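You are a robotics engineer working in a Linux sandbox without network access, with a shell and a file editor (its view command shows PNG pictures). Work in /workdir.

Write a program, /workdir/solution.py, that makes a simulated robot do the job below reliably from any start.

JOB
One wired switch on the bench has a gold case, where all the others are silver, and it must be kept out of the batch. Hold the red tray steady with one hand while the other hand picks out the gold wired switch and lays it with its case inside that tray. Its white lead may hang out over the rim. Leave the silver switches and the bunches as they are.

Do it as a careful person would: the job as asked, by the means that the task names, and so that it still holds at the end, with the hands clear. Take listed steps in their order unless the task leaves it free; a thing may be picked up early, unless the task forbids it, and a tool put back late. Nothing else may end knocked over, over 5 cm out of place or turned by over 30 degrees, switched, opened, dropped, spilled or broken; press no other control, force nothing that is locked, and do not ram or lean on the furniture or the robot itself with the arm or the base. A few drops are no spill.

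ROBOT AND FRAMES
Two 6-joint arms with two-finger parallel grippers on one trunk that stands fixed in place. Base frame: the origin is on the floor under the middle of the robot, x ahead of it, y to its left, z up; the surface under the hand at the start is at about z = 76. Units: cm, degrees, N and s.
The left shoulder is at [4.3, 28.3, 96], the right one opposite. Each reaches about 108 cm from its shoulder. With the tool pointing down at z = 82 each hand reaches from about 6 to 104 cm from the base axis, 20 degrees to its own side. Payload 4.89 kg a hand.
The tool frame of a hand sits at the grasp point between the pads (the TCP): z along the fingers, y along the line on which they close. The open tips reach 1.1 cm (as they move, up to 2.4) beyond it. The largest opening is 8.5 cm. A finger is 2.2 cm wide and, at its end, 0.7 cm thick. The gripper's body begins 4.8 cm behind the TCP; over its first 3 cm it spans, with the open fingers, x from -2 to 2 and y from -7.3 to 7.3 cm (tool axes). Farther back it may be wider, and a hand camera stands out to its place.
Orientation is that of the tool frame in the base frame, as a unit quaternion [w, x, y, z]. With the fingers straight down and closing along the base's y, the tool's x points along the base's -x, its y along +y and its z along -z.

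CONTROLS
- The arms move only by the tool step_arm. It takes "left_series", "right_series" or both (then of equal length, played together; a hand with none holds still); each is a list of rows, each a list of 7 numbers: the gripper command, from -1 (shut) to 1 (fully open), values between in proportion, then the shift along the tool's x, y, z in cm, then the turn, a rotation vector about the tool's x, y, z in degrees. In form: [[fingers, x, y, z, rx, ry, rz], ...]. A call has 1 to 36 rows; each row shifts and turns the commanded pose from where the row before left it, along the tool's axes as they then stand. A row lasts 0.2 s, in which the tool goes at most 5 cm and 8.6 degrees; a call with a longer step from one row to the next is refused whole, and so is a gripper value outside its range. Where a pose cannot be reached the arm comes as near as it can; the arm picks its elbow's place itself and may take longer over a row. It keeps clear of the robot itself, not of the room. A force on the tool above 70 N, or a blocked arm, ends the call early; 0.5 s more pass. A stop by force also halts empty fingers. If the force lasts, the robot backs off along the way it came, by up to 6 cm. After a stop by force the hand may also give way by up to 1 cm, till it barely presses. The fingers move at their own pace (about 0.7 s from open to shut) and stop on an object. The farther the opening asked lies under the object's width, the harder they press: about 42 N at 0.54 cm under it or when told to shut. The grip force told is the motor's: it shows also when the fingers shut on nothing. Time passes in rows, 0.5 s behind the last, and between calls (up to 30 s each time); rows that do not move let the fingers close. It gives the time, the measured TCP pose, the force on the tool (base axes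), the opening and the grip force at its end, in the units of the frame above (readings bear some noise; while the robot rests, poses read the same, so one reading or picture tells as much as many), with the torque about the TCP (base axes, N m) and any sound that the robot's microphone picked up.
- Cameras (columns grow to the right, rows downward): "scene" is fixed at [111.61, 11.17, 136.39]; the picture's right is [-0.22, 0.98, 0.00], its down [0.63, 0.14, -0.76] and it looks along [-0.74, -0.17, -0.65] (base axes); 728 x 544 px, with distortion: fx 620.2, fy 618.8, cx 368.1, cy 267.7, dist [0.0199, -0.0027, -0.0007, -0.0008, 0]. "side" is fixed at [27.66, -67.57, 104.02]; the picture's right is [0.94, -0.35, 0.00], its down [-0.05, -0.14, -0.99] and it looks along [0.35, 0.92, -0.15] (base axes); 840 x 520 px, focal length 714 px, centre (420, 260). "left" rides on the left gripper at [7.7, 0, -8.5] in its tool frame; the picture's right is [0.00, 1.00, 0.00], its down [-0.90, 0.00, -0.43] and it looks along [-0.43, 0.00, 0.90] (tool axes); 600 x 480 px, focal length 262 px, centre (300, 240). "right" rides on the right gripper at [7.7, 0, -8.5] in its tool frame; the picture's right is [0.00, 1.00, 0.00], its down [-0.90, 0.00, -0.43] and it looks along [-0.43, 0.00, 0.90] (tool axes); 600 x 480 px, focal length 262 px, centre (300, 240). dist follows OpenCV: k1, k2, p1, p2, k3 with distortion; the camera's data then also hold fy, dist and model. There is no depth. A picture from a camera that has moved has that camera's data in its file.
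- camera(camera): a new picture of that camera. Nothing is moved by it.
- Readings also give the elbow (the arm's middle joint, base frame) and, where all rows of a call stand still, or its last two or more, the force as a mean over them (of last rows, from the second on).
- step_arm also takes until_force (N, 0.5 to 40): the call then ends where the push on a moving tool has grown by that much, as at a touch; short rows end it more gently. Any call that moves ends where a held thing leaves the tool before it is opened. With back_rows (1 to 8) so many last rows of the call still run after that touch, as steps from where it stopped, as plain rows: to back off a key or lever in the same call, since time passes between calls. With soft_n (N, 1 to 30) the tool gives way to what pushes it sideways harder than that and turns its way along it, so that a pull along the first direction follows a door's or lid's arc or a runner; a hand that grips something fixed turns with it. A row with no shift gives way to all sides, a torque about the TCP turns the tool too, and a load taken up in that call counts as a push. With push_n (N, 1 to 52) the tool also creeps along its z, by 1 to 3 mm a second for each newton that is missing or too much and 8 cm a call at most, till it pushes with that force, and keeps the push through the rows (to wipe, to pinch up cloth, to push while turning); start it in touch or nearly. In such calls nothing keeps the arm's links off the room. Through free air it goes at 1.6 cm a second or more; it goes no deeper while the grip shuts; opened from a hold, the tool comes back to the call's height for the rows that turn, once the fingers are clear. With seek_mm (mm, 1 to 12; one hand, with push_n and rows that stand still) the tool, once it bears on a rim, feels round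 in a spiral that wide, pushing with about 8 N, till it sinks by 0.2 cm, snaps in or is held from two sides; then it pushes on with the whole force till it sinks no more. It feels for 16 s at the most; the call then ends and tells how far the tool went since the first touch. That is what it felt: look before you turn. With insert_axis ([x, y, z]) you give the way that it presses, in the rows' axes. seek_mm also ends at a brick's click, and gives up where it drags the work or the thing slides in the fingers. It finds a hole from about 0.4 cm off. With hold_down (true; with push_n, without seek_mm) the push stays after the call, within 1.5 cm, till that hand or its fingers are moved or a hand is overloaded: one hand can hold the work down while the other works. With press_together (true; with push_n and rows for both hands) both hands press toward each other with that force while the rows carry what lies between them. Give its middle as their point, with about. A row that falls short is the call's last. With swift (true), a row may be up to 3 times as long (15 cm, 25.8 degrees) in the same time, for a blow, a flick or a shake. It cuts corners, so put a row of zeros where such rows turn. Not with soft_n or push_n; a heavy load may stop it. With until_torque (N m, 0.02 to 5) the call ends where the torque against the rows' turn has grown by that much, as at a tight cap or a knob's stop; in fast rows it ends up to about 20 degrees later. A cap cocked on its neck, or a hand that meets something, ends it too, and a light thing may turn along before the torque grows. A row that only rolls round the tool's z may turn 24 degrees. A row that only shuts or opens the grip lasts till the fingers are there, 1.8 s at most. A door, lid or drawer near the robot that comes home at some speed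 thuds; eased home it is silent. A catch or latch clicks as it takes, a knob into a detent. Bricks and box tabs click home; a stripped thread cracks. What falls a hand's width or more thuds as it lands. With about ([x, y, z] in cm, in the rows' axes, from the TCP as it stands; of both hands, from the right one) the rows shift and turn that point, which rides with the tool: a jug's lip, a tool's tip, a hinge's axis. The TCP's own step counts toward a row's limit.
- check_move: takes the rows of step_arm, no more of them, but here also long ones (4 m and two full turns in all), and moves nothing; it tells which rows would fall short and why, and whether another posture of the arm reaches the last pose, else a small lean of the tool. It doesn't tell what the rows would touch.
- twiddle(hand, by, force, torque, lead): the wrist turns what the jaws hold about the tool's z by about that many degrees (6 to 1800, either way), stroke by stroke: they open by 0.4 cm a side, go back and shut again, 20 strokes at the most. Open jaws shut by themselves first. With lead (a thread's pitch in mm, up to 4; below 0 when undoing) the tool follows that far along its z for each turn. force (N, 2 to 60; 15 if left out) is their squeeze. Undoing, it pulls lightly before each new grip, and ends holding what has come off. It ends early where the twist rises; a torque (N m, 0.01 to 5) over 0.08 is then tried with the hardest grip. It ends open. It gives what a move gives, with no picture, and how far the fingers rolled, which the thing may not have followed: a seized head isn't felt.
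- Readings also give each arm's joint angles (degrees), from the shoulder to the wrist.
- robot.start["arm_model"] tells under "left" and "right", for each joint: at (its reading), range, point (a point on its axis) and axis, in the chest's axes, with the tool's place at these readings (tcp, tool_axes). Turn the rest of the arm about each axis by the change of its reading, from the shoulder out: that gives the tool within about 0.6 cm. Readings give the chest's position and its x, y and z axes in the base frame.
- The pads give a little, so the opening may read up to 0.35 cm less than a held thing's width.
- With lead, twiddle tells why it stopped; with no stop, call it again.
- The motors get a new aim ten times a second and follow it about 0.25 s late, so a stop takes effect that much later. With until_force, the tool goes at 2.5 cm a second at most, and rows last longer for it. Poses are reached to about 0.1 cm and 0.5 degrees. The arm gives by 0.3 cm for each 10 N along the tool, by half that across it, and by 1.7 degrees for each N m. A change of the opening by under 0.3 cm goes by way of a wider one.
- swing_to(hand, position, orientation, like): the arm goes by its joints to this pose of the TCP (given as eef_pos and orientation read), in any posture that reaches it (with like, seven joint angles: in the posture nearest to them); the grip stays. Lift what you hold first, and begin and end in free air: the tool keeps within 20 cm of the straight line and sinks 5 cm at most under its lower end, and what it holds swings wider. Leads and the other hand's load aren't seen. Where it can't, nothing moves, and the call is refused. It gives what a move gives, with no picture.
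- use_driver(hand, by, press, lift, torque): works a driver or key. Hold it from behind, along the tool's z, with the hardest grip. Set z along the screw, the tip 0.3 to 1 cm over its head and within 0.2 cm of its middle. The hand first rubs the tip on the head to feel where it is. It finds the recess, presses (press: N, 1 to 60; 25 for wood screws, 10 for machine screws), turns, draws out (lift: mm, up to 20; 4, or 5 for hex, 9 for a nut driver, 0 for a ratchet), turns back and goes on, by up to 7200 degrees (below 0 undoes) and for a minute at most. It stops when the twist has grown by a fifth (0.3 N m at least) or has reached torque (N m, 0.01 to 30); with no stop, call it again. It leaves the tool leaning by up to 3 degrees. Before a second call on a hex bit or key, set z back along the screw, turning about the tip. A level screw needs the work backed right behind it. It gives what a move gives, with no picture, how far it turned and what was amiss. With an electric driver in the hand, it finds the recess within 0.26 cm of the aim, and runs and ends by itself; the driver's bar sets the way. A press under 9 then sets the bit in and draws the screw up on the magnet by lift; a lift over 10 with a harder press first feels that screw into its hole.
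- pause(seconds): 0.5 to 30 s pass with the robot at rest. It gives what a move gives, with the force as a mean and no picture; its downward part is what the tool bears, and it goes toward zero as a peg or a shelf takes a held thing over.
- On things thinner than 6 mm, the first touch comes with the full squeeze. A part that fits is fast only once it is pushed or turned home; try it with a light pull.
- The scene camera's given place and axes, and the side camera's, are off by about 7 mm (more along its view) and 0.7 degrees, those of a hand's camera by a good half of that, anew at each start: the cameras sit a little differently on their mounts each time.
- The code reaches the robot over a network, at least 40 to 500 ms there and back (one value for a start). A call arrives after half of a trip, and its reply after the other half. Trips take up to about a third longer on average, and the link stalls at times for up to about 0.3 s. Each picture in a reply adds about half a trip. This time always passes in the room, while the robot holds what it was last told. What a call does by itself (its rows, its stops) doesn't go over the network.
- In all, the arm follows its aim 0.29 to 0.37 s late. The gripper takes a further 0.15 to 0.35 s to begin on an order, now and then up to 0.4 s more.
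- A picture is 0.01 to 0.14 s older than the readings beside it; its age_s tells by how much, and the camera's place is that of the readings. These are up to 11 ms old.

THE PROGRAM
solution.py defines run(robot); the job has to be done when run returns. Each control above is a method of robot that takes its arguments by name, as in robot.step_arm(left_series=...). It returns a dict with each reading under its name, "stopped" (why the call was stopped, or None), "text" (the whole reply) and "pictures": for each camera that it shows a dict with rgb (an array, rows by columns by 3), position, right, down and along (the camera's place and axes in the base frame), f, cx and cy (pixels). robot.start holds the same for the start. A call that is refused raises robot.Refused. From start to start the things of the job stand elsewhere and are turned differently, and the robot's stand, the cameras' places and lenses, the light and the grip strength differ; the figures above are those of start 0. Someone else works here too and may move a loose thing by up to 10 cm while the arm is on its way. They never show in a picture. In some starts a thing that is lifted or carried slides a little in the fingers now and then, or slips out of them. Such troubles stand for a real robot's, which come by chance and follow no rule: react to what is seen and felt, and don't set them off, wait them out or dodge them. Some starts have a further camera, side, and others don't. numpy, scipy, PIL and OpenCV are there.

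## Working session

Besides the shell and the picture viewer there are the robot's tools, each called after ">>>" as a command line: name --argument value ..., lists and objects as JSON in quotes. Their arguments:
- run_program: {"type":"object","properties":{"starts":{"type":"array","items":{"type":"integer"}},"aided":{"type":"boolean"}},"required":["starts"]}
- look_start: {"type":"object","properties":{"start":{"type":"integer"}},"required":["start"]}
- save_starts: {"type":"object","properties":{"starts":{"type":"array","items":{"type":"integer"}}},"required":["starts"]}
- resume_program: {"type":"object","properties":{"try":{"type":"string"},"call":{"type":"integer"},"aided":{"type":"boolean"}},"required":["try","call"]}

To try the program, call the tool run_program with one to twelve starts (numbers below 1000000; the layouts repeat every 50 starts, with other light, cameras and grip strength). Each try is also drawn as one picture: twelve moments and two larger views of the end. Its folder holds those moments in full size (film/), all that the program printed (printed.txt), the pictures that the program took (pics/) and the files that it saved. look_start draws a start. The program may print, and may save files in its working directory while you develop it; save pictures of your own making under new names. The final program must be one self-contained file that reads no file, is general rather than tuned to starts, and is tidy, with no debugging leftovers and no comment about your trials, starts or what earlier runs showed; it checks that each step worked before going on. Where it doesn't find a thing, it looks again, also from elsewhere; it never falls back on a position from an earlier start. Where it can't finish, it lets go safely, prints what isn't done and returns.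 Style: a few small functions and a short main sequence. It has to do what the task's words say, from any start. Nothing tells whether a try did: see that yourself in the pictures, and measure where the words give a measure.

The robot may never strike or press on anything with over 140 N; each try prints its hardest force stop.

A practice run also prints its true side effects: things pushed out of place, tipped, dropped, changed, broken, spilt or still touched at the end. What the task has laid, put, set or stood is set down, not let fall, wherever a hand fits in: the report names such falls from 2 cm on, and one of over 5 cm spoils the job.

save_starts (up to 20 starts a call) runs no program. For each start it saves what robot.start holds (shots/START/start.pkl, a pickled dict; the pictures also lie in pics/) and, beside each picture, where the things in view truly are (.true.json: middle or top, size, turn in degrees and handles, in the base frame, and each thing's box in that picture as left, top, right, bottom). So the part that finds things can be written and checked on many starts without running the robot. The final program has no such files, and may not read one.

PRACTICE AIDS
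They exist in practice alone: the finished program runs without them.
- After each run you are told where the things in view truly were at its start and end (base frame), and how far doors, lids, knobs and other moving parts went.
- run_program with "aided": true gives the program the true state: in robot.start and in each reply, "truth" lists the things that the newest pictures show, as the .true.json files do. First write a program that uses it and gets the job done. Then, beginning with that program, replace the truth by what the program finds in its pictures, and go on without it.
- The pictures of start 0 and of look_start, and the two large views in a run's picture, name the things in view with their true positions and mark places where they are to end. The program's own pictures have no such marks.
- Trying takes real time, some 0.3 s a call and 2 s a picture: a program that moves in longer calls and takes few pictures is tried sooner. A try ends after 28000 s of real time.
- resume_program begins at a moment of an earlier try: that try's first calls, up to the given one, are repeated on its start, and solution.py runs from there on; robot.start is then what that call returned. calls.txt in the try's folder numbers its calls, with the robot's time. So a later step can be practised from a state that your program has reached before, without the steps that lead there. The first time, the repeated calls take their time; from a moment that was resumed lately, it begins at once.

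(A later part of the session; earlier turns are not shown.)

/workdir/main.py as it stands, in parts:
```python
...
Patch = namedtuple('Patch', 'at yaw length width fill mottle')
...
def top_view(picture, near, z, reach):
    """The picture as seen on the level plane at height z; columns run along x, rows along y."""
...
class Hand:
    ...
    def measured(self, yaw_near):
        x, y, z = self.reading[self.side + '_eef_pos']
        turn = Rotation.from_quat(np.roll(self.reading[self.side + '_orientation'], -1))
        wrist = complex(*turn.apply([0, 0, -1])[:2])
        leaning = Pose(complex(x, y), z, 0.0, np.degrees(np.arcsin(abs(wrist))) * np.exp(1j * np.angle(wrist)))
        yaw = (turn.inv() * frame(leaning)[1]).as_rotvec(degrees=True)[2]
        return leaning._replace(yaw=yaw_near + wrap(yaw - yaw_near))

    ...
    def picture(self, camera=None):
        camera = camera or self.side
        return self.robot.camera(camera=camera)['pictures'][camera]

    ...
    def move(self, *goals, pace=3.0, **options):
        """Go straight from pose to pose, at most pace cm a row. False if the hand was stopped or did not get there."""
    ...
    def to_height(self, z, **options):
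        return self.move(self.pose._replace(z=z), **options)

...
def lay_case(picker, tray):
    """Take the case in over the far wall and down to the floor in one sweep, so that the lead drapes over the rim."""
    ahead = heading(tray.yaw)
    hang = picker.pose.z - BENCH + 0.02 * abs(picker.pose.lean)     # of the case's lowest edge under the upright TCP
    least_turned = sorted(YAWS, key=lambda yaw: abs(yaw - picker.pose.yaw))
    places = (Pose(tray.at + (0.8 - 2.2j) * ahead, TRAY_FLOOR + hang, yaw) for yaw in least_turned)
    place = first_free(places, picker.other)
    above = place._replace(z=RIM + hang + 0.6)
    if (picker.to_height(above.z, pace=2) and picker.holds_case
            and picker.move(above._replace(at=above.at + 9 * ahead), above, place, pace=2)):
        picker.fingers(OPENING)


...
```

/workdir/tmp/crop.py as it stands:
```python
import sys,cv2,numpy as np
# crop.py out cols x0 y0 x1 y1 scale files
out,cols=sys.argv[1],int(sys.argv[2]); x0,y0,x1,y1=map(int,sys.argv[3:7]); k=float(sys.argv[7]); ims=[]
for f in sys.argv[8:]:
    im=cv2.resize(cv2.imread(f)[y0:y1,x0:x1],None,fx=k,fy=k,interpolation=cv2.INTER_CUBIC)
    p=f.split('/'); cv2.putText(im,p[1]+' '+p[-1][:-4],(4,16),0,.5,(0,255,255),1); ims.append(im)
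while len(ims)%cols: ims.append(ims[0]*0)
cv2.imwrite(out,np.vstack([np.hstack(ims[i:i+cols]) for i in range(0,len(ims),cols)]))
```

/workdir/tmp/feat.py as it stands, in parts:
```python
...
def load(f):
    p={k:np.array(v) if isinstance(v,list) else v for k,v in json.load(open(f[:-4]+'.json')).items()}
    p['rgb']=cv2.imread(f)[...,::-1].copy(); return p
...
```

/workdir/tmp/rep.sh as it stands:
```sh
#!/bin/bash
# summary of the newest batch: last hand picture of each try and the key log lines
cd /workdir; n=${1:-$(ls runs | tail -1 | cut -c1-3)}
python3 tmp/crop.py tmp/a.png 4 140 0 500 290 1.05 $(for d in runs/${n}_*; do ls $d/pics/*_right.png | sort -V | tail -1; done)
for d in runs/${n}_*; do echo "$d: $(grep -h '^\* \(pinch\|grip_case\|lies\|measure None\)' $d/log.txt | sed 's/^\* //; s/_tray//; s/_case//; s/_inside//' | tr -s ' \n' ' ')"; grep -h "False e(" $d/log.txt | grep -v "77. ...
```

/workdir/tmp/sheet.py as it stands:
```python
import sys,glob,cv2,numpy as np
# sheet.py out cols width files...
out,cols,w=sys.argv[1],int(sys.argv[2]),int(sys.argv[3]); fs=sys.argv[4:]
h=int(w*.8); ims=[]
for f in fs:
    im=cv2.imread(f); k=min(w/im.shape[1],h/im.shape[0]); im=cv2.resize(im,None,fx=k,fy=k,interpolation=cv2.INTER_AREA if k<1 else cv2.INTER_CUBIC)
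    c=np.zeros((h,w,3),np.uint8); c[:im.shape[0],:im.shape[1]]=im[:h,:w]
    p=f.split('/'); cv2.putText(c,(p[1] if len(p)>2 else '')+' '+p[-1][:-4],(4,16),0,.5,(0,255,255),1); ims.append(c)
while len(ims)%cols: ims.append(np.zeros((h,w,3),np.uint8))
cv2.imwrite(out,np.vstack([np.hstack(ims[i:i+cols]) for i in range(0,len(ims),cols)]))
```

View /workdir/tmp/a.png

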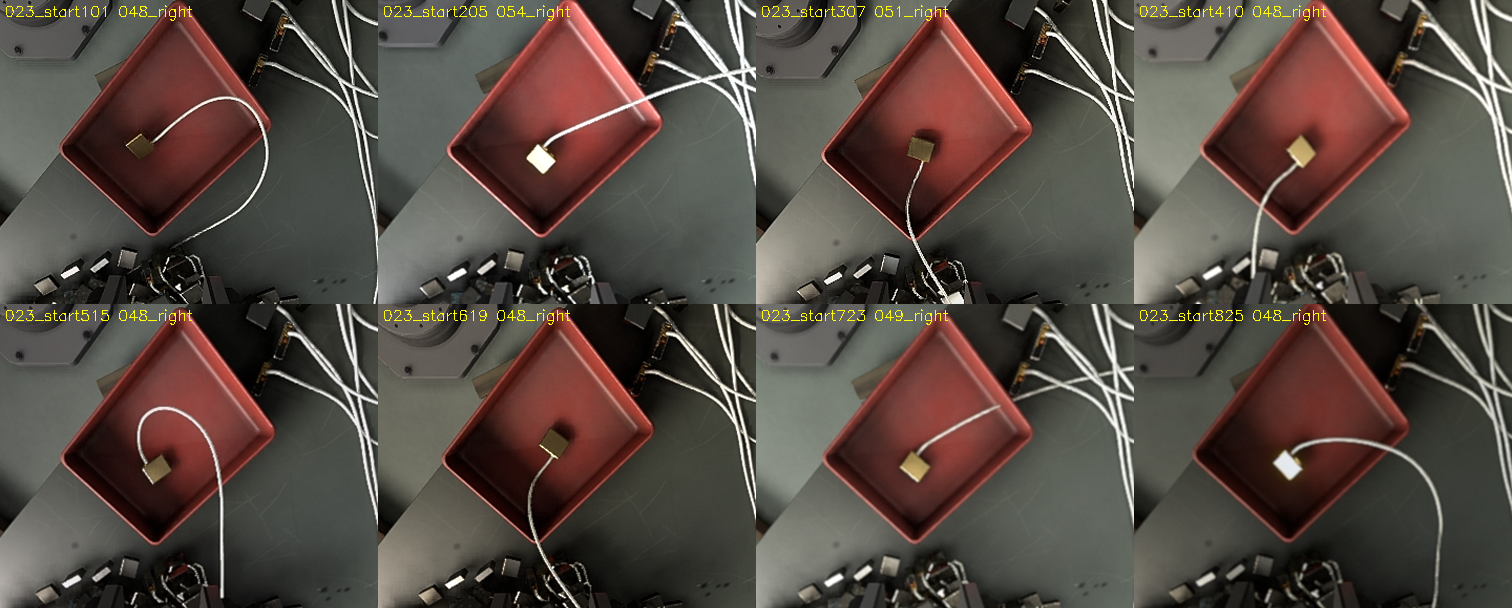

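View /workdir/tmp/b.png

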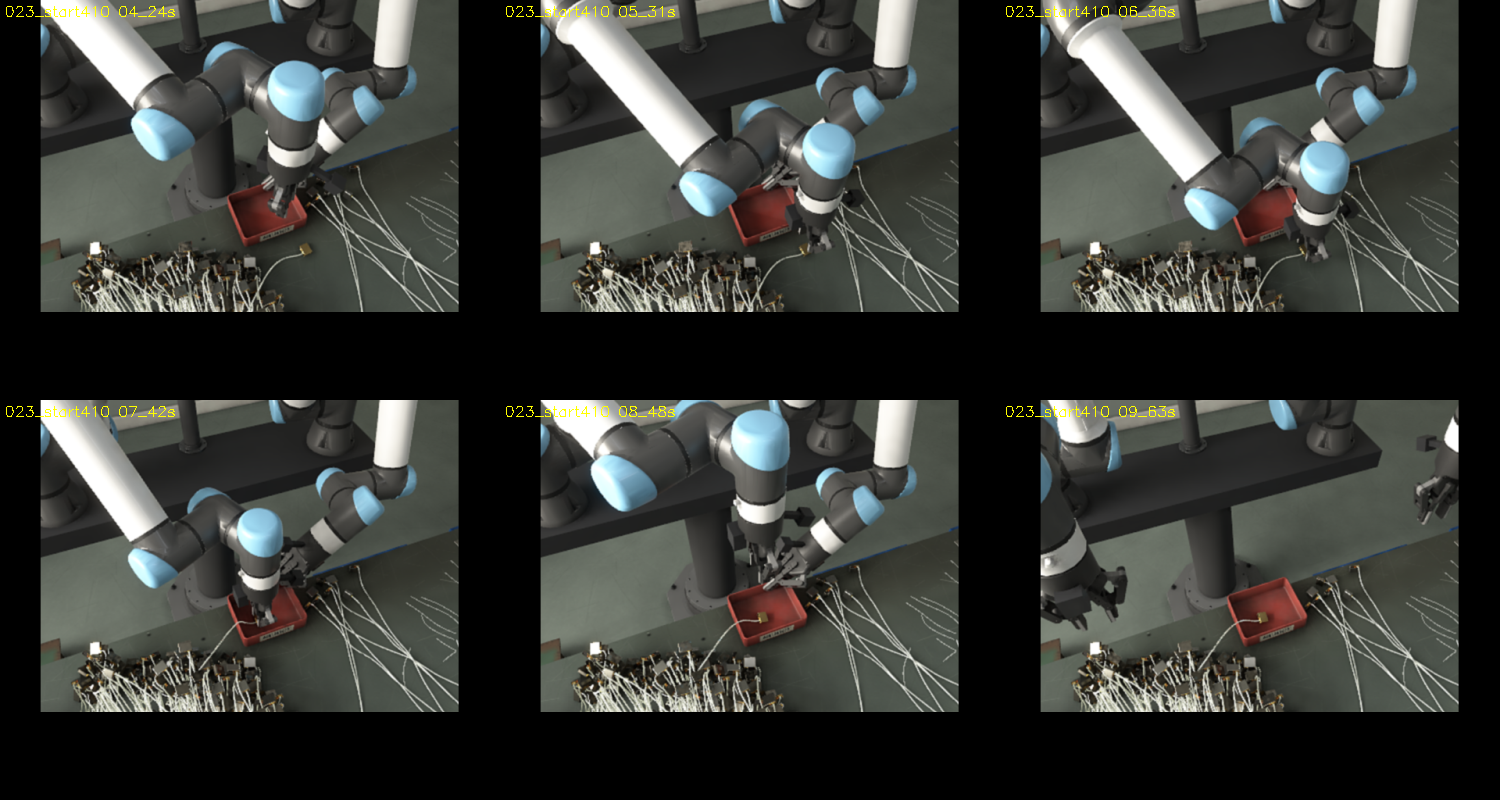

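```bash
cd /workdir && d=runs/023_start723; ls $d/pics/*_right.png | sort -V | tail -3; ls $d/film; python3 tmp/crop.py tmp/b.png 2 200 30 480 240 2.4 $(ls $d/pics/*_right.png | sort -V | tail -2); python3 tmp/sheet.py tmp/c.png 3 500 $d/film/0[5-9]* $d/film/11*;  sed -n '/grip_case/,/lies_inside/p' $d/log.txt | grep -v see_ | cut -c1-110
```

```text
runs/023_start723/pics/023_right.png
runs/023_start723/pics/038_right.png
runs/023_start723/pics/049_right.png
00_0s.png
01_4s.png
02_12s.png
03_21s.png
04_30s.png
05_38s.png
06_44s.png
07_51s.png
08_58s.png
09_70s.png
10_78s.png
11_83s.png
* grip_case True 
* first_free (56.92,-2.99,78.70 yaw-85 lean0) 
   r t47.1 (70.81,5.06,83.00 yaw-65 lean0) True e(-0.16,-0.12,-0.06,0.0) w2.42 F1 j91 
   r t50.7 (56.92,-2.99,78.70 yaw-85 lean0) True e(0.09,-0.06,0.10,0.1) w2.42 F2 j110 
   fingers right 3.6 -> 3.61 
* lay_case None 
   fingers right 3.6 -> 3.61 
   r t55.6 (56.92,-2.99,87.00 yaw-85 lean0) True e(0.05,0.21,0.11,0.1) w3.61 F0 j110 
   r t57.4 (56.92,-2.99,97.00 yaw-85 lean0) True e(-0.16,-0.24,0.04,-0.1) w3.61 F1 j110 
   r t59.6 (60.37,-5.03,97.00 yaw-45 lean0) True e(0.16,-0.01,-0.15,-0.2) w3.61 F1 j68 
* lies_inside True 
```

View /workdir/tmp/b.png

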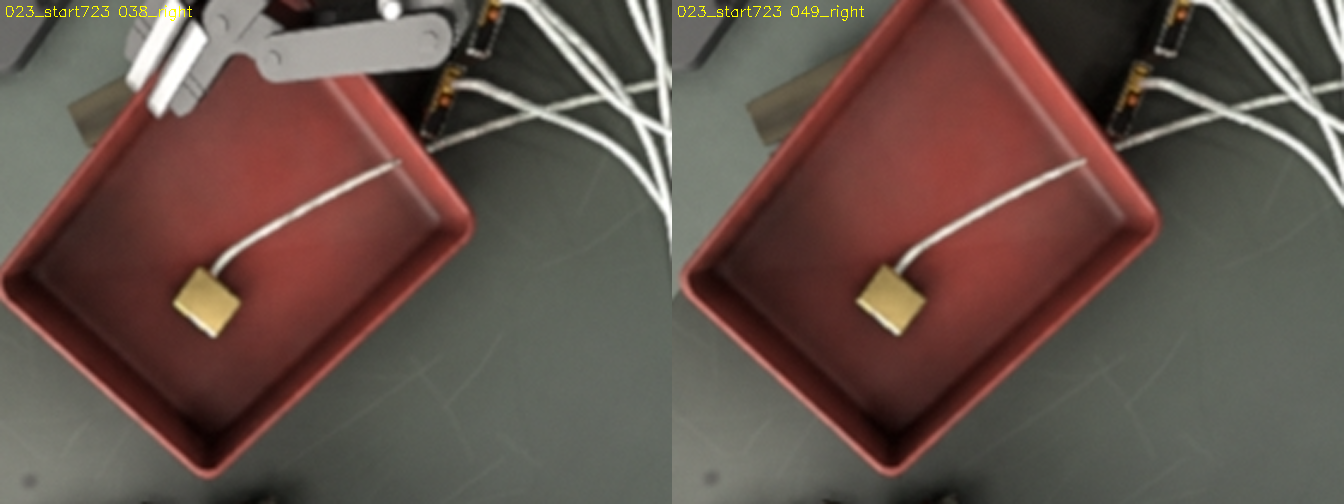

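View /workdir/tmp/c.png

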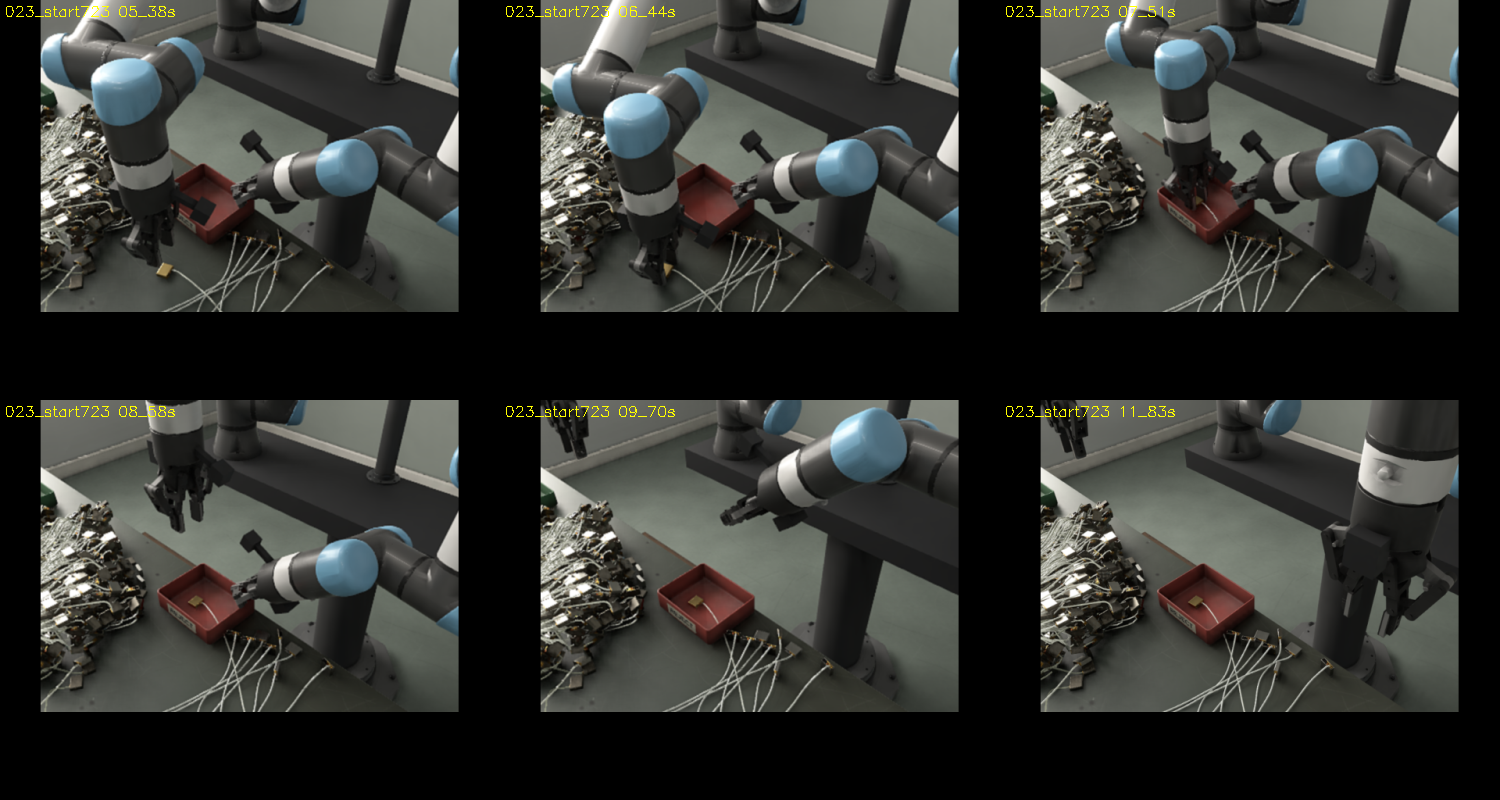

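```bash
cd /workdir && python3 - <<'E'
import sys,glob,cv2,numpy as np
sys.path.insert(0,'.'); sys.path.insert(0,'tmp')
import main as m
from feat import load
fs=sorted(glob.glob('runs/023_start723/pics/*_right.png'))
out=[]
for f,at,yaw,z in ((fs[1],70.9+4.9j,24,76.3),(fs[-1],57-3.3j,6,76.5)):
    v=m.top_view(load(f),at,z,34)
    c=34*14
    R=cv2.getRotationMatrix2D((c,c),yaw,1.0); v=cv2.warpAffine(v,R,v.shape[:2])
    out.append(v[c-60:,c-250:c+250])
cv2.imwrite('tmp/b.png',np.hstack(out)[...,::-1])
E
```

```text
(no output)
```

View /workdir/tmp/b.png

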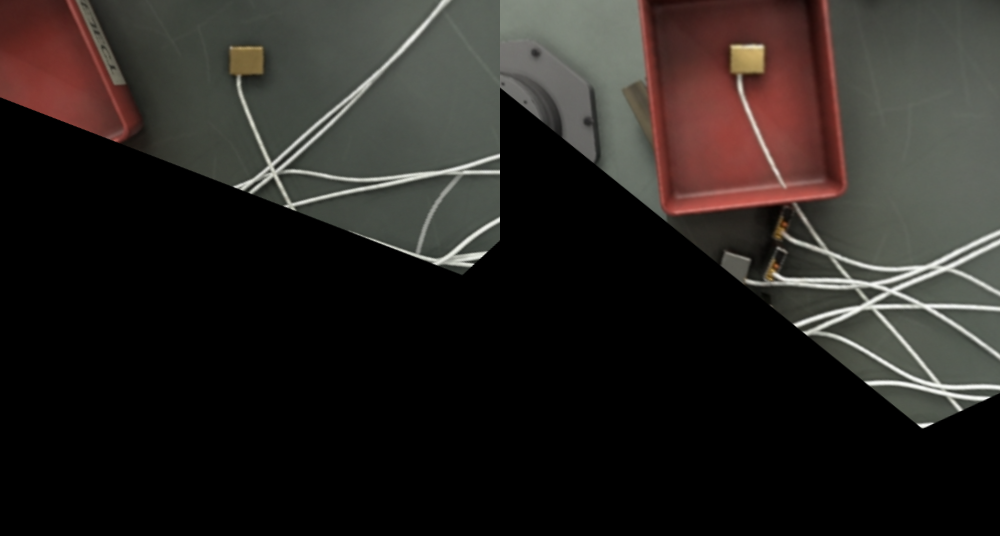

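```bash
cd /workdir && cat tmp/probe_tail.py; sed -n 20,32p runs/023_start723/calls.txt; grep -n "measure\|first_free\|t4[0-9]" runs/023_start723/log.txt | cut -c1-120
```

```text
def run(robot):
    holder, picker = Hand(robot, 'left'), Hand(robot, 'right')
    holder.other, picker.other = picker, holder
    holder.opening = picker.opening = 0
    holder.pose = holder.measured(90)
    picker.pose=picker.measured(35)
    down=dict(pace=.5, until_force=3)
    z=np.zeros(6)
    def r(i,v): a=z.copy(); a[i]=v; return a
    T=[[],[r(1,1),r(1,-1)],[r(2,-1.5),r(2,1.5)],[r(5,4),r(5,-4)],[r(2,-3),r(2,3)],[r(5,8),r(5,-8)],[r(4,-8),r(4,8)],[r(4,-8)]*3+[r(4,8)]*3,[r(2,-3)]*2+[r(2,3)]*2,[r(2,-4)]*3+[r(2,4)]*3]
    P=picker.pose
    for rows in T:
        if rows: picker.step(rows)
        picker.move(P._replace(z=81.5),**down); picker.picture('scene')
        picker.move(P._replace(z=82.9),**down)
        print(picker.width, end=' ')
        if picker.width<1: break
20 40.3 s step_arm
21 42.6 s step_arm
22 43.8 s step_arm
23 45.5 s step_arm
24 47.1 s step_arm
25 50.7 s step_arm
26 52.3 s step_arm
27 53.5 s step_arm
28 55.6 s step_arm
29 57.4 s step_arm
30 59.6 s step_arm
31 60.0 s camera
32 61.5 s step_arm
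8:* measure P(56.13,-0.78 yaw-0 14.93x11.86 f0.98 m0.41) 
19:* measure P(70.79,4.93 yaw26 2.56x2.08 f0.88 m0.08) 
20:* first_free (70.79,4.93,78.30 yaw-64 lean0) 
23:   r t40.3 (70.79,4.93,79.50 yaw-64 lean0) True e(-0.02,0.03,0.02,0.4) w3.63 F0 j90 
24:   r t42.6 (70.79,4.93,77.30 yaw-64 lean0) False e(0.02,0.13,0.99,-0.1) w3.63 F1 j91 stopped in row 7 (right hand): t
25:   r t43.8 (70.81,5.06,78.39 yaw-65 lean0) True e(-0.01,0.01,-0.09,0.0) w3.63 F1 j91 
28:* first_free (56.92,-2.99,78.70 yaw-85 lean0) 
29:   r t47.1 (70.81,5.06,83.00 yaw-65 lean0) True e(-0.16,-0.12,-0.06,0.0) w2.42 F1 j91 
```

```bash
cd /workdir && cat > tmp/probe2.py <<'E'


def run(robot):
    holder, picker = Hand(robot, 'left'), Hand(robot, 'right')
    holder.other, picker.other = picker, holder
    holder.opening = picker.opening = 0
    holder.pose = holder.measured(90)
    picker.pose = picker.measured(-65)
    tray = Patch(56.13-0.78j, 0, 15, 12, 1, 0)
    lay_case(picker, tray)
    picker.picture('scene')
E
cat main.py tmp/probe2.py > solution.py; sed -i 's/above.z, pace=2)/above.z, pace=3)/; s/above, place, pace=2)/above, place, pace=3)/' solution.py; grep -n "pace=3)" solution.py
```

```text
352:    if (picker.to_height(above.z, pace=3) and picker.holds_case
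353:            and picker.move(above._replace(at=above.at + 9 * ahead), above, place, pace=3)):
```

>>> resume_program --try "023_start723" --call 23

```text
start 723: the program ran to its end; ended at 51 s after 4 calls; force stops 0; side effects: tray fail is still touched; picture: runs/024_start723/film.png
truly, at the start (base frame, cm): wired switch middle [70.9, 4.9, 76.4], turned 24.0 degrees; parts tray middle [56.2, -1.0, 78.0], turned -90.0 degrees; red parts tray top [56.2, -1.0, 76.3], turned -90.0 degrees; wired switch middle [62.8, -20.4, 87.0], turned -100.0 degrees; wired switch middle [63.1, -21.2, 86.2], turned -76.0 degrees; wired switch middle [64.6, -25.6, 85.8], turned -72.0 degrees; wired switch middle [68.6, -20.2, 85.7], turned -75.0 degrees; wired switch middle [65.6, -18.1, 82.6], turned -93.0 degrees; wired switch middle [70.1, -23.5, 85.8], turned -91.0 degrees; wired switch middle [64.7, -17.5, 81.6], turned -105.0 degrees; wired switch middle [70.6, -18.9, 84.9], turned -109.0 degrees; wired switch middle [61.4, -35.1, 84.3], turned -47.0 degrees; wired switch middle [71.5, -17.4, 84.3], turned -88.0 degrees; wired switch middle [61.0, -23.7, 78.9], turned -81.0 degrees; wired switch middle [67.9, -12.9, 81.9], turned -106.0 degrees; wired switch middle [62.7, -30.0, 80.5], turned -159.0 degrees
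truly, at the end (base frame, cm): wired switch middle [57.0, -3.3, 77.1], turned 5.0 degrees; parts tray middle [56.3, -1.0, 78.0], turned -90.0 degrees; red parts tray top [56.3, -1.0, 76.3], turned -90.0 degrees; wired switch middle [58.3, 8.3, 76.9], turned -63.0 degrees; wired switch middle [54.5, 11.7, 76.4], turned -68.0 degrees; wired switch middle [57.5, 11.2, 76.9], turned -60.0 degrees; wired switch middle [52.9, 14.6, 77.2], turned -148.0 degrees; steel case middle [62.9, -13.6, 76.4], turned -60.0 degrees; wired switch middle [56.2, 14.9, 76.9], turned -65.0 degrees; steel case middle [60.9, -15.9, 76.9], turned -96.0 degrees; wired switch middle [69.9, -9.9, 80.2], turned -98.0 degrees; wired switch middle [67.9, -12.9, 81.9], turned -106.0 degrees; wired switch middle [68.1, -13.0, 81.1], turned -112.0 degrees; wired switch middle [53.0, 17.7, 76.4], turned -89.0 degrees; steel case middle [59.1, -19.1, 76.9], turned -104.0 degrees; wired switch middle [64.7, -17.5, 81.6], turned -105.0 degrees
```

```bash
cd /workdir && ls runs/024_start723/pics | tail -3; cp $(ls runs/024_start723/pics/*_scene.png | sort -V | tail -1) tmp/b.png
```

```text
035_scene.json
035_scene.png
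```

View /workdir/tmp/b.png

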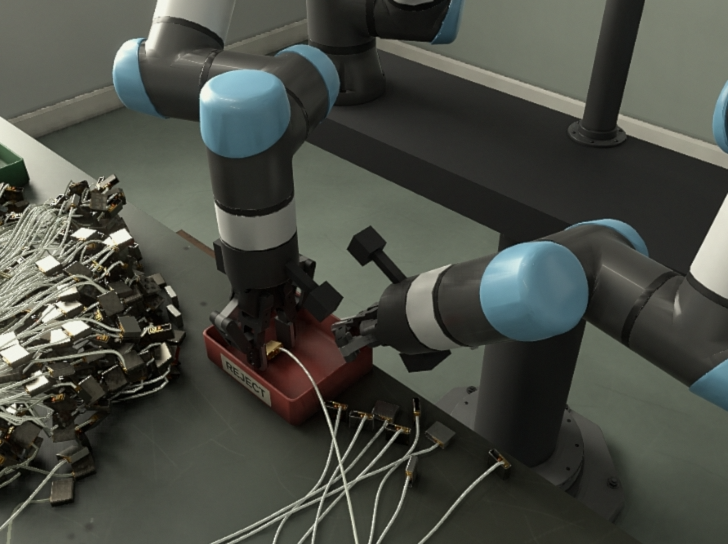

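```bash
cd /workdir && cat main.py tmp/probe2.py > solution.py
```

```text
(no output)
```

>>> resume_program --try "023_start723" --call 23

```text
start 723: the program ran to its end; ended at 52 s after 4 calls; force stops 0; side effects: tray fail is still touched; picture: runs/025_start723/film.png
truly, at the start (base frame, cm): wired switch middle [70.9, 4.9, 76.4], turned 24.0 degrees; parts tray middle [56.2, -1.0, 78.0], turned -90.0 degrees; red parts tray top [56.2, -1.0, 76.3], turned -90.0 degrees; wired switch middle [62.8, -20.4, 87.0], turned -100.0 degrees; wired switch middle [63.1, -21.2, 86.2], turned -76.0 degrees; wired switch middle [64.6, -25.6, 85.8], turned -72.0 degrees; wired switch middle [68.6, -20.2, 85.7], turned -75.0 degrees; wired switch middle [65.6, -18.1, 82.6], turned -93.0 degrees; wired switch middle [70.1, -23.5, 85.8], turned -91.0 degrees; wired switch middle [64.7, -17.5, 81.6], turned -105.0 degrees; wired switch middle [70.6, -18.9, 84.9], turned -109.0 degrees; wired switch middle [61.4, -35.1, 84.3], turned -47.0 degrees; wired switch middle [71.5, -17.4, 84.3], turned -88.0 degrees; wired switch middle [61.0, -23.7, 78.9], turned -81.0 degrees; wired switch middle [67.9, -12.9, 81.9], turned -106.0 degrees; wired switch middle [62.7, -30.0, 80.5], turned -159.0 degrees
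truly, at the end (base frame, cm): wired switch middle [57.0, -3.4, 77.0], turned 5.0 degrees; parts tray middle [56.3, -1.0, 78.0], turned -90.0 degrees; red parts tray top [56.3, -1.0, 76.3], turned -90.0 degrees; wired switch middle [58.3, 8.3, 76.9], turned -63.0 degrees; wired switch middle [54.5, 11.7, 76.4], turned -68.0 degrees; wired switch middle [57.5, 11.2, 76.9], turned -60.0 degrees; wired switch middle [52.9, 14.6, 77.2], turned -148.0 degrees; steel case middle [62.9, -13.6, 76.4], turned -60.0 degrees; steel case middle [60.9, -15.9, 76.9], turned -96.0 degrees; wired switch middle [56.2, 14.9, 76.9], turned -65.0 degrees; wired switch middle [69.9, -9.9, 80.2], turned -98.0 degrees; wired switch middle [67.9, -12.9, 81.9], turned -106.0 degrees; wired switch middle [68.1, -13.0, 81.1], turned -112.0 degrees; wired switch middle [53.0, 17.7, 76.4], turned -89.0 degrees; steel case middle [59.1, -19.1, 76.9], turned -104.0 degrees; switch lead middle [63.6, 13.0, 78.5]
```

```bash
cd /workdir && python3 tmp/crop.py tmp/b.png 2 150 250 560 544 1.3 $(ls runs/024_start723/pics/*_scene.png | sort -V | tail -1) $(ls runs/025_start723/pics/*_scene.png | sort -V | tail -1)
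```

```text
(no output)
```

View /workdir/tmp/b.png

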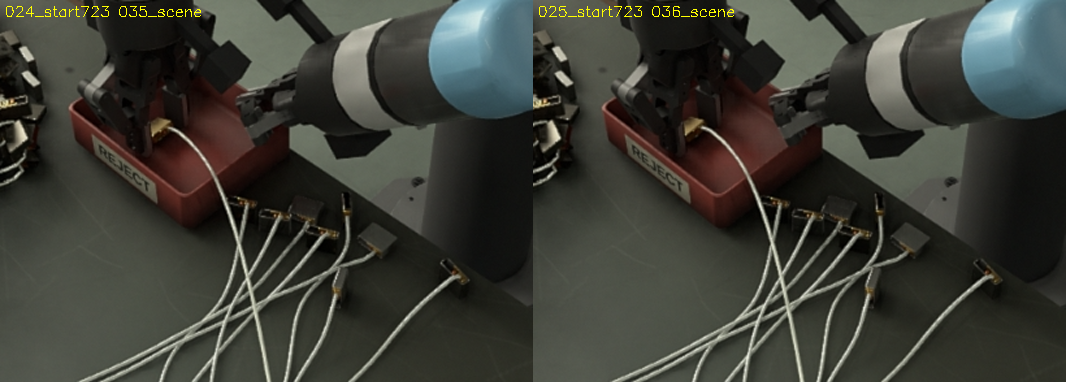

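```bash
cd /workdir && sed -i 's/above.z, pace=2)/above.z)/; s/above, place, pace=2)/above, place)/' main.py && python3 - <<'E'
s=open('main.py').read()
old='''    if (picker.to_height(above.z) and picker.holds_case
            and picker.move(above._replace(at=above.at + 9 * ahead), above, place)):
'''
assert old in s
s=s.replace(old,'''    outside = above._replace(at=above.at + 9 * ahead)
    if picker.to_height(above.z) and picker.holds_case and picker.move(outside, above, place):
''')
open('main.py','w').write(s)
E
cat main.py tmp/debug_tail.py > solution.py; python3 -c "import solution"; rm -f log.txt
```

```text
(no output)
```

>>> run_program --starts '[723,1023,1111,1209,1327,1413,1520,1602]'

```text
start 723: the program ran to its end; ended at 82 s after 41 calls; force stops 0; side effects: none; picture: runs/026_start723/film.png
truly, at the start (base frame, cm): wired switch middle [70.9, 4.9, 76.4], turned 24.0 degrees; parts tray middle [56.2, -1.0, 78.0], turned -90.0 degrees; red parts tray top [56.2, -1.0, 76.3], turned -90.0 degrees; wired switch middle [62.8, -20.4, 87.0], turned -100.0 degrees; wired switch middle [63.1, -21.2, 86.2], turned -76.0 degrees; wired switch middle [64.6, -25.6, 85.8], turned -72.0 degrees; wired switch middle [68.6, -20.2, 85.7], turned -75.0 degrees; wired switch middle [65.6, -18.1, 82.6], turned -93.0 degrees; wired switch middle [70.1, -23.5, 85.8], turned -91.0 degrees; wired switch middle [64.7, -17.5, 81.6], turned -105.0 degrees; wired switch middle [70.6, -18.9, 84.9], turned -109.0 degrees; wired switch middle [61.4, -35.1, 84.3], turned -47.0 degrees; wired switch middle [71.5, -17.4, 84.3], turned -88.0 degrees; wired switch middle [61.0, -23.7, 78.9], turned -81.0 degrees; wired switch middle [67.9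, -12.9, 81.9], turned -106.0 degrees; wired switch middle [62.7, -30.0, 80.5], turned -159.0 degrees
truly, at the end (base frame, cm): wired switch middle [57.2, -3.4, 77.1], turned 4.0 degrees; parts tray middle [56.3, -1.0, 78.0], turned -90.0 degrees; red parts tray top [56.3, -1.0, 76.3], turned -90.0 degrees; wired switch middle [64.6, -25.6, 85.8], turned -72.0 degrees; wired switch middle [61.4, -35.1, 84.3], turned -47.0 degrees; wired switch middle [62.8, -20.4, 87.0], turned -100.0 degrees; wired switch middle [63.1, -21.2, 86.2], turned -76.0 degrees; wired switch middle [70.1, -23.5, 85.8], turned -91.0 degrees; wired switch middle [62.7, -30.0, 80.5], turned -159.0 degrees; wired switch middle [68.6, -20.2, 85.7], turned -75.0 degrees; wired switch middle [70.6, -18.9, 84.9], turned -109.0 degrees; wired switch middle [65.6, -18.1, 82.6], turned -93.0 degrees; switch bunch middle [76.3, -29.1, 82.1], turned -90.0 degrees; wired switch middle [61.0, -23.7, 78.9], turned -81.0 degrees; switch lead middle [75.4, -24.1, 84.1]; white sleeve bunch middle [77.5, -34.2, 82.2], turned -87.0 degrees
The gold switch lies with its case in the red tray.

start 1023: the program ran to its end; ended at 93 s after 41 calls; force stops 1, the hardest at 70 N; side effects: none; picture: runs/026_start1023/film.png
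truly, at the start (base frame, cm): wired switch middle [70.9, 4.9, 76.4], turned 24.0 degrees; parts tray middle [56.2, -1.0, 78.0], turned -90.0 degrees; red parts tray top [56.2, -1.0, 76.3], turned -90.0 degrees; wired switch middle [62.8, -20.4, 87.0], turned -100.0 degrees; wired switch middle [63.1, -21.3, 86.2], turned -76.0 degrees; wired switch middle [64.6, -25.6, 85.8], turned -72.0 degrees; wired switch middle [68.6, -20.2, 85.7], turned -75.0 degrees; wired switch middle [65.6, -18.1, 82.6], turned -93.0 degrees; wired switch middle [64.7, -17.5, 81.6], turned -105.0 degrees; wired switch middle [70.1, -23.5, 85.8], turned -91.0 degrees; wired switch middle [70.6, -18.9, 84.9], turned -109.0 degrees; wired switch middle [61.0, -23.7, 78.9], turned -81.0 degrees; wired switch middle [61.4, -35.1, 84.3], turned -47.0 degrees; wired switch middle [71.5, -17.4, 84.3], turned -88.0 degrees; wired switch middle [67.9, -12.9, 81.9], turned -106.0 degrees; steel case middle [59.1, -19.1, 76.9], turned -104.0 degrees
truly, at the end (base frame, cm): wired switch middle [57.3, -3.4, 77.1], turned 4.0 degrees; parts tray middle [56.4, -0.9, 78.0], turned -90.0 degrees; red parts tray top [56.4, -0.9, 76.3], turned -90.0 degrees; wired switch middle [64.6, -25.6, 85.8], turned -72.0 degrees; wired switch middle [61.4, -35.1, 84.3], turned -47.0 degrees; wired switch middle [62.8, -20.4, 87.0], turned -100.0 degrees; wired switch middle [63.1, -21.3, 86.2], turned -76.0 degrees; wired switch middle [70.1, -23.5, 85.8], turned -91.0 degrees; wired switch middle [62.7, -30.0, 80.5], turned -159.0 degrees; wired switch middle [68.6, -20.2, 85.7], turned -75.0 degrees; wired switch middle [70.6, -18.9, 84.9], turned -109.0 degrees; wired switch middle [65.6, -18.1, 82.6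], turned -93.0 degrees; switch bunch middle [76.3, -29.1, 82.1], turned -90.0 degrees; wired switch middle [61.0, -23.7, 78.9], turned -81.0 degrees; switch lead middle [75.4, -24.1, 84.1]; white sleeve bunch middle [77.5, -34.2, 82.2], turned -87.0 degrees
The gold switch lies with its case in the red tray.

start 1111: the program ran to its end; ended at 91 s after 45 calls; force stops 0; side effects: none; picture: runs/026_start1111/film.png
truly, at the start (base frame, cm): wired switch middle [73.9, -0.3, 76.4], turned 34.0 degrees; parts tray middle [56.2, -6.0, 78.0], turned -90.0 degrees; red parts tray top [56.2, -6.0, 76.3], turned -90.0 degrees; wired switch middle [70.1, -28.5, 85.8], turned -91.0 degrees; wired switch middle [62.7, -25.4, 87.0], turned -100.0 degrees; wired switch middle [68.6, -25.2, 85.7], turned -75.0 degrees; wired switch middle [63.1, -26.3, 86.2], turned -76.0 degrees; wired switch middle [64.6, -30.6, 85.8], turned -72.0 degrees; wired switch middle [70.6, -23.9, 84.9], turned -109.0 degrees; wired switch middle [71.5, -22.4, 84.3], turned -88.0 degrees; switch lead middle [76.4, -27.8, 84.5]; switch lead middle [75.4, -29.1, 84.1]; wired switch middle [73.0, -18.0, 84.9], turned -87.0 degrees; switch lead middle [78.8, -29.6, 84.3]; wired switch middle [65.6, -23.1, 82.6], turned -93.0 degrees; switch lead middle [80.7, -27.6, 85.0]
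truly, at the end (base frame, cm): wired switch middle [57.4, -8.5, 77.1], turned 0.0 degrees; parts tray middle [56.3, -6.0, 78.0], turned -90.0 degrees; red parts tray top [56.3, -6.0, 76.3], turned -90.0 degrees; wired switch middle [62.7, -25.4, 87.0], turned -100.0 degrees; wired switch middle [64.6, -30.6, 85.8], turned -72.0 degrees; wired switch middle [63.1, -26.3, 86.2], turned -76.0 degrees; wired switch middle [70.1, -28.5, 85.8], turned -91.0 degrees; wired switch middle [68.6, -25.2, 85.7], turned -75.0 degrees; wired switch middle [61.4, -40.1, 84.3], turned -47.0 degrees; wired switch middle [70.6, -23.9, 84.9], turned -109.0 degrees; wired switch middle [62.7, -35.0, 80.5], turned -159.0 degrees; wired switch middle [65.6, -23.1, 82.6], turned -93.0 degrees; wired switch middle [64.7, -22.5, 81.6], turned -105.0 degrees; wired switch middle [71.5, -22.4, 84.3], turned -88.0 degrees; wired switch middle [61.0, -28.7, 78.9], turned -81.0 degrees; switch lead middle [75.4, -29.1, 84.1]
The gold switch lies with its case in the red tray.

start 1209: the program ran to its end; ended at 84 s after 41 calls; force stops 0; side effects: none; picture: runs/026_start1209/film.png
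truly, at the start (base frame, cm): wired switch middle [76.7, 9.6, 76.4], turned -53.0 degrees; parts tray middle [56.3, 4.0, 78.0], turned -90.0 degrees; red parts tray top [56.3, 4.0, 76.3], turned -90.0 degrees; wired switch middle [62.8, -15.4, 87.0], turned -100.0 degrees; wired switch middle [63.1, -16.3, 86.2], turned -76.0 degrees; wired switch middle [64.6, -20.6, 85.8], turned -72.0 degrees; wired switch middle [68.6, -15.2, 85.7], turned -75.0 degrees; wired switch middle [70.1, -18.5, 85.8], turned -91.0 degrees; wired switch middle [65.6, -13.1, 82.6], turned -93.0 degrees; wired switch middle [70.6, -13.9, 84.9], turned -109.0 degrees; wired switch middle [61.4, -30.1, 84.3], turned -47.0 degrees; wired switch middle [64.7, -12.5, 81.6], turned -105.0 degrees; wired switch middle [62.7, -25.0, 80.5], turned -159.0 degrees; wired switch middle [71.5, -12.4, 84.3], turned -88.0 degrees; wired switch middle [61.0, -18.7, 78.9], turned -81.0 degrees; switch lead middle [75.4, -19.1, 84.1]
truly, at the end (base frame, cm): wired switch middle [56.5, 1.9, 77.1], turned -46.0 degrees; parts tray middle [56.5, 4.1, 78.0], turned -90.0 degrees; red parts tray top [56.5, 4.1, 76.3], turned -90.0 degrees; wired switch middle [61.4, -30.1, 84.3], turned -47.0 degrees; wired switch middle [64.6, -20.6, 85.8], turned -72.0 degrees; wired switch middle [63.2, -16.2, 86.2], turned -76.0 degrees; wired switch middle [62.8, -15.4, 87.0], turned -100.0 degrees; wired switch middle [62.7, -25.0, 80.5], turned -159.0 degrees; wired switch middle [70.1, -18.5, 85.8], turned -91.0 degrees; white sleeve bunch middle [77.5, -29.2, 82.2], turned -87.0 degrees; wired switch middle [68.6, -15.2, 85.7], turned -75.0 degrees; switch bunch middle [76.3, -24.1, 82.1], turned -90.0 degrees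; steel case middle [56.7, -26.9, 76.4], turned -110.0 degrees; wired switch middle [58.8, 23.8, 77.2], turned -153.0 degrees; wired switch middle [52.4, 29.3, 76.9], turned -103.0 degrees; wired switch middle [61.0, -18.7, 78.9], turned -81.0 degrees
The gold switch lies with its case in the red tray.

start 1327: the program ran to its end; ended at 82 s after 41 calls; force stops 0; side effects: none; picture: runs/026_start1327/film.png
truly, at the start (base frame, cm): wired switch middle [66.4, 0.6, 76.4], turned -81.0 degrees; parts tray middle [56.2, -6.0, 78.0], turned -90.0 degrees; red parts tray top [56.2, -6.0, 76.3], turned -90.0 degrees; wired switch middle [64.6, -30.6, 85.8], turned -72.0 degrees; wired switch middle [70.1, -28.5, 85.8], turned -91.0 degrees; wired switch middle [62.8, -25.4, 87.0], turned -100.0 degrees; wired switch middle [63.1, -26.3, 86.2], turned -76.0 degrees; wired switch middle [68.6, -25.2, 85.7], turned -75.0 degrees; wired switch middle [61.4, -40.1, 84.3], turned -47.0 degrees; switch lead middle [75.4, -29.1, 84.1]; wired switch middle [70.6, -23.9, 84.9], turned -109.0 degrees; switch bunch middle [76.3, -34.1, 82.1], turned -90.0 degrees; switch lead middle [76.4, -27.8, 84.5]; white sleeve bunch middle [77.5, -39.2, 82.2], turned -87.0 degrees; switch lead middle [78.8, -29.6, 84.3]; wired switch middle [62.7, -35.0, 80.5], turned -159.0 degrees
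truly, at the end (base frame, cm): wired switch middle [56.9, -8.0, 77.1], turned -80.0 degrees; parts tray middle [56.2, -6.0, 78.0], turned -90.0 degrees; red parts tray top [56.2, -6.0, 76.3], turned -90.0 degrees; wired switch middle [62.8, -25.4, 87.0], turned -101.0 degrees; wired switch middle [64.6, -30.7, 85.8], turned -72.0 degrees; wired switch middle [63.2, -26.3, 86.2], turned -75.0 degrees; wired switch middle [70.1, -28.5, 85.8], turned -90.0 degrees; wired switch middle [61.4, -40.1, 84.3], turned -47.0 degrees; wired switch middle [68.6, -25.2, 85.7], turned -75.0 degrees; wired switch middle [70.6, -23.9, 84.9], turned -109.0 degrees; wired switch middle [62.7, -35.0, 80.5], turned -159.0 degrees; wired switch middle [65.6, -23.1, 82.6], turned -93.0 degrees; wired switch middle [64.7, -22.5, 81.6], turned -105.0 degrees; wired switch middle [71.5, -22.4, 84.3], turned -88.0 degrees; wired switch middle [61.1, -28.7, 78.9], turned -81.0 degrees; switch lead middle [75.4, -29.1, 84.1]
The gold switch lies with its case in the red tray.

start 1413: the program ran to its end; ended at 82 s after 41 calls; force stops 0; side effects: none; picture: runs/026_start1413/film.png
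truly, at the start (base frame, cm): wired switch middle [70.2, 9.8, 76.4], turned 18.0 degrees; parts tray middle [61.3, 4.0, 78.0], turned -90.0 degrees; red parts tray top [61.3, 4.0, 76.3], turned -90.0 degrees; wired switch middle [67.8, -15.4, 87.0], turned -100.0 degrees; wired switch middle [68.1, -16.3, 86.2], turned -76.0 degrees; wired switch middle [69.6, -20.6, 85.8], turned -72.0 degrees; wired switch middle [66.4, -30.1, 84.3], turned -47.0 degrees; wired switch middle [73.6, -15.2, 85.7], turned -75.0 degrees; wired switch middle [67.7, -25.0, 80.5], turned -159.0 degrees; wired switch middle [66.0, -18.7, 78.9], turned -81.0 degrees; wired switch middle [70.6, -13.1, 82.6], turned -93.0 degrees; wired switch middle [75.1, -18.5, 85.8], turned -91.0 degrees; wired switch middle [69.7, -12.5, 81.6], turned -105.0 degrees; steel case middle [63.3, -18.7, 76.4], turned -106.0 degrees; steel case middle [61.7, -26.9, 76.4], turned -110.0 degrees; steel case middle [64.1, -14.1, 76.9], turned -104.0 degrees
truly, at the end (base frame, cm): wired switch middle [61.9, 2.3, 76.9], turned 22.0 degrees; parts tray middle [61.1, 4.0, 78.0], turned -90.0 degrees; red parts tray top [61.1, 4.0, 76.3], turned -90.0 degrees; wired switch middle [66.4, -30.1, 84.3], turned -47.0 degrees; wired switch middle [69.6, -20.6, 85.8], turned -72.0 degrees; wired switch middle [67.8, -15.4, 87.0], turned -100.0 degrees; wired switch middle [68.2, -16.2, 86.2], turned -76.0 degrees; wired switch middle [67.7, -25.0, 80.5], turned -159.0 degrees; wired switch middle [57.4, 29.3, 76.9], turned -103.0 degrees; wired switch middle [75.1, -18.5, 85.8], turned -91.0 degrees; steel case middle [61.7, -26.9, 76.4], turned -110.0 degrees; wired switch middle [63.8, 23.8, 77.2], turned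 -153.0 degrees; wired switch middle [73.6, -15.2, 85.7], turned -75.0 degrees; wired switch middle [58.0, 22.7, 76.4], turned -89.0 degrees; wired switch middle [66.0, -18.7, 78.9], turned -81.0 degrees; wired switch middle [61.2, 19.9, 76.9], turned -65.0 degrees
The gold switch lies with its case in the red tray.

start 1520: the program ran to its end; ended at 83 s after 41 calls; force stops 0; side effects: none; picture: runs/026_start1520/film.png
truly, at the start (base frame, cm): wired switch middle [69.5, 7.0, 76.4], turned 58.0 degrees; parts tray middle [51.2, -1.0, 78.0], turned -90.0 degrees; red parts tray top [51.2, -1.0, 76.3], turned -90.0 degrees; wired switch middle [57.8, -20.4, 87.0], turned -100.0 degrees; wired switch middle [58.1, -21.2, 86.2], turned -76.0 degrees; wired switch middle [59.6, -25.6, 85.8], turned -72.0 degrees; wired switch middle [63.6, -20.2, 85.7], turned -75.0 degrees; wired switch middle [60.6, -18.1, 82.6], turned -93.0 degrees; wired switch middle [65.1, -23.5, 85.8], turned -91.0 degrees; wired switch middle [65.6, -18.9, 84.9], turned -109.0 degrees; wired switch middle [59.7, -17.5, 81.6], turned -105.0 degrees; wired switch middle [66.5, -17.4, 84.3], turned -88.0 degrees; wired switch middle [62.9, -12.9, 81.9], turned -106.0 degrees; wired switch middle [68.0, -13.0, 84.9], turned -87.0 degrees; wired switch middle [63.0, -13.0, 81.1], turned -112.0 degrees; wired switch middle [56.0, -23.7, 78.9], turned -81.0 degrees
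truly, at the end (base frame, cm): wired switch middle [49.2, -5.1, 77.8], turned 176.0 degrees; parts tray middle [51.3, -0.9, 78.0], turned -90.0 degrees; red parts tray top [51.3, -0.9, 76.3], turned -90.0 degrees; wired switch middle [59.6, -25.6, 85.8], turned -72.0 degrees; wired switch middle [56.4, -35.1, 84.3], turned -47.0 degrees; wired switch middle [65.1, -23.5, 85.8], turned -91.0 degrees; wired switch middle [57.8, -20.4, 87.0], turned -100.0 degrees; wired switch middle [58.2, -21.2, 86.2], turned -76.0 degrees; wired switch middle [63.6, -20.2, 85.7], turned -75.0 degrees; wired switch middle [57.7, -30.0, 80.5], turned -159.0 degrees; switch bunch middle [71.3, -29.1, 82.1], turned -90.0 degrees; white sleeve bunch middle [72.5, -34.2, 82.2], turned -87.0 degrees; switch lead middle [70.4, -24.1, 84.1]; wired switch middle [65.6, -18.9, 84.9], turned -109.0 degrees; switch lead middle [71.4, -22.8, 84.5]; switch lead middle [73.8, -24.6, 84.3]
The gold switch lies with its case in the red tray.

start 1602: the program ran to its end; ended at 89 s after 43 calls; force stops 0; side effects: none; picture: runs/026_start1602/film.png
truly, at the start (base frame, cm): wired switch middle [64.6, 8.5, 76.4], turned 101.0 degrees; parts tray middle [56.3, 4.0, 78.0], turned -90.0 degrees; red parts tray top [56.3, 4.0, 76.3], turned -90.0 degrees; wired switch middle [62.8, -15.4, 87.0], turned -100.0 degrees; wired switch middle [63.1, -16.3, 86.2], turned -76.0 degrees; wired switch middle [64.6, -20.6, 85.8], turned -72.0 degrees; wired switch middle [68.6, -15.2, 85.7], turned -75.0 degrees; wired switch middle [70.1, -18.5, 85.8], turned -91.0 degrees; wired switch middle [70.6, -13.9, 84.9], turned -109.0 degrees; wired switch middle [65.6, -13.1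, 82.6], turned -93.0 degrees; wired switch middle [71.5, -12.4, 84.3], turned -88.0 degrees; wired switch middle [64.7, -12.5, 81.6], turned -105.0 degrees; wired switch middle [61.4, -30.1, 84.3], turned -47.0 degrees; wired switch middle [62.7, -25.0, 80.5], turned -159.0 degrees; wired switch middle [61.0, -18.7, 78.9], turned -81.0 degrees; switch lead middle [75.4, -19.1, 84.1]
truly, at the end (base frame, cm): wired switch middle [56.9, 2.2, 76.8], turned 111.0 degrees; parts tray middle [56.0, 4.0, 78.0], turned -90.0 degrees; red parts tray top [56.0, 4.0, 76.3], turned -90.0 degrees; wired switch middle [61.4, -30.1, 84.2], turned -47.0 degrees; wired switch middle [64.6, -20.7, 85.8], turned -72.0 degrees; wired switch middle [63.2, -16.3, 86.2], turned -75.0 degrees; wired switch middle [62.8, -15.4, 87.0], turned -101.0 degrees; wired switch middle [62.7, -25.0, 80.5], turned -159.0 degrees; wired switch middle [70.1, -18.5, 85.8], turned -92.0 degrees; wired switch middle [68.6, -15.2, 85.6], turned -75.0 degrees; white sleeve bunch middle [77.5, -29.2, 82.2], turned -88.0 degrees; switch bunch middle [76.4, -24.1, 82.1], turned -90.0 degrees; wired switch middle [58.8, 23.8, 77.2], turned -153.0 degrees; steel case middle [56.7, -26.9, 76.4], turned -110.0 degrees; wired switch middle [52.4, 29.3, 76.9], turned -103.0 degrees; wired switch middle [61.1, -18.7, 78.9], turned -81.0 degrees
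The gold switch lies with its case in the red tray.
```

```bash
cd /workdir && tmp/rep.sh | cut -c1-200
```

```text
runs/026_start1023: pinch True grip True lies True lies True 
   r t57.5 (57.12,-3.24,78.69 yaw-85 lean0) False e(0.15,0.04,0.09,0.3) w2.42 F2 j110 stopped in row 10 (right hand): the force on the tool passed its limit at 70 N (the readings are from after the st
runs/026_start1111: pinch True grip True lies True lies True 
runs/026_start1209: pinch True grip True lies True lies True 
runs/026_start1327: pinch True grip True lies True lies True 
runs/026_start1413: pinch True grip True lies True lies True 
runs/026_start1520: pinch True grip True lies True lies True 
runs/026_start1602: pinch True grip True lies True lies True 
runs/026_start723: pinch True grip True lies True lies True 
```

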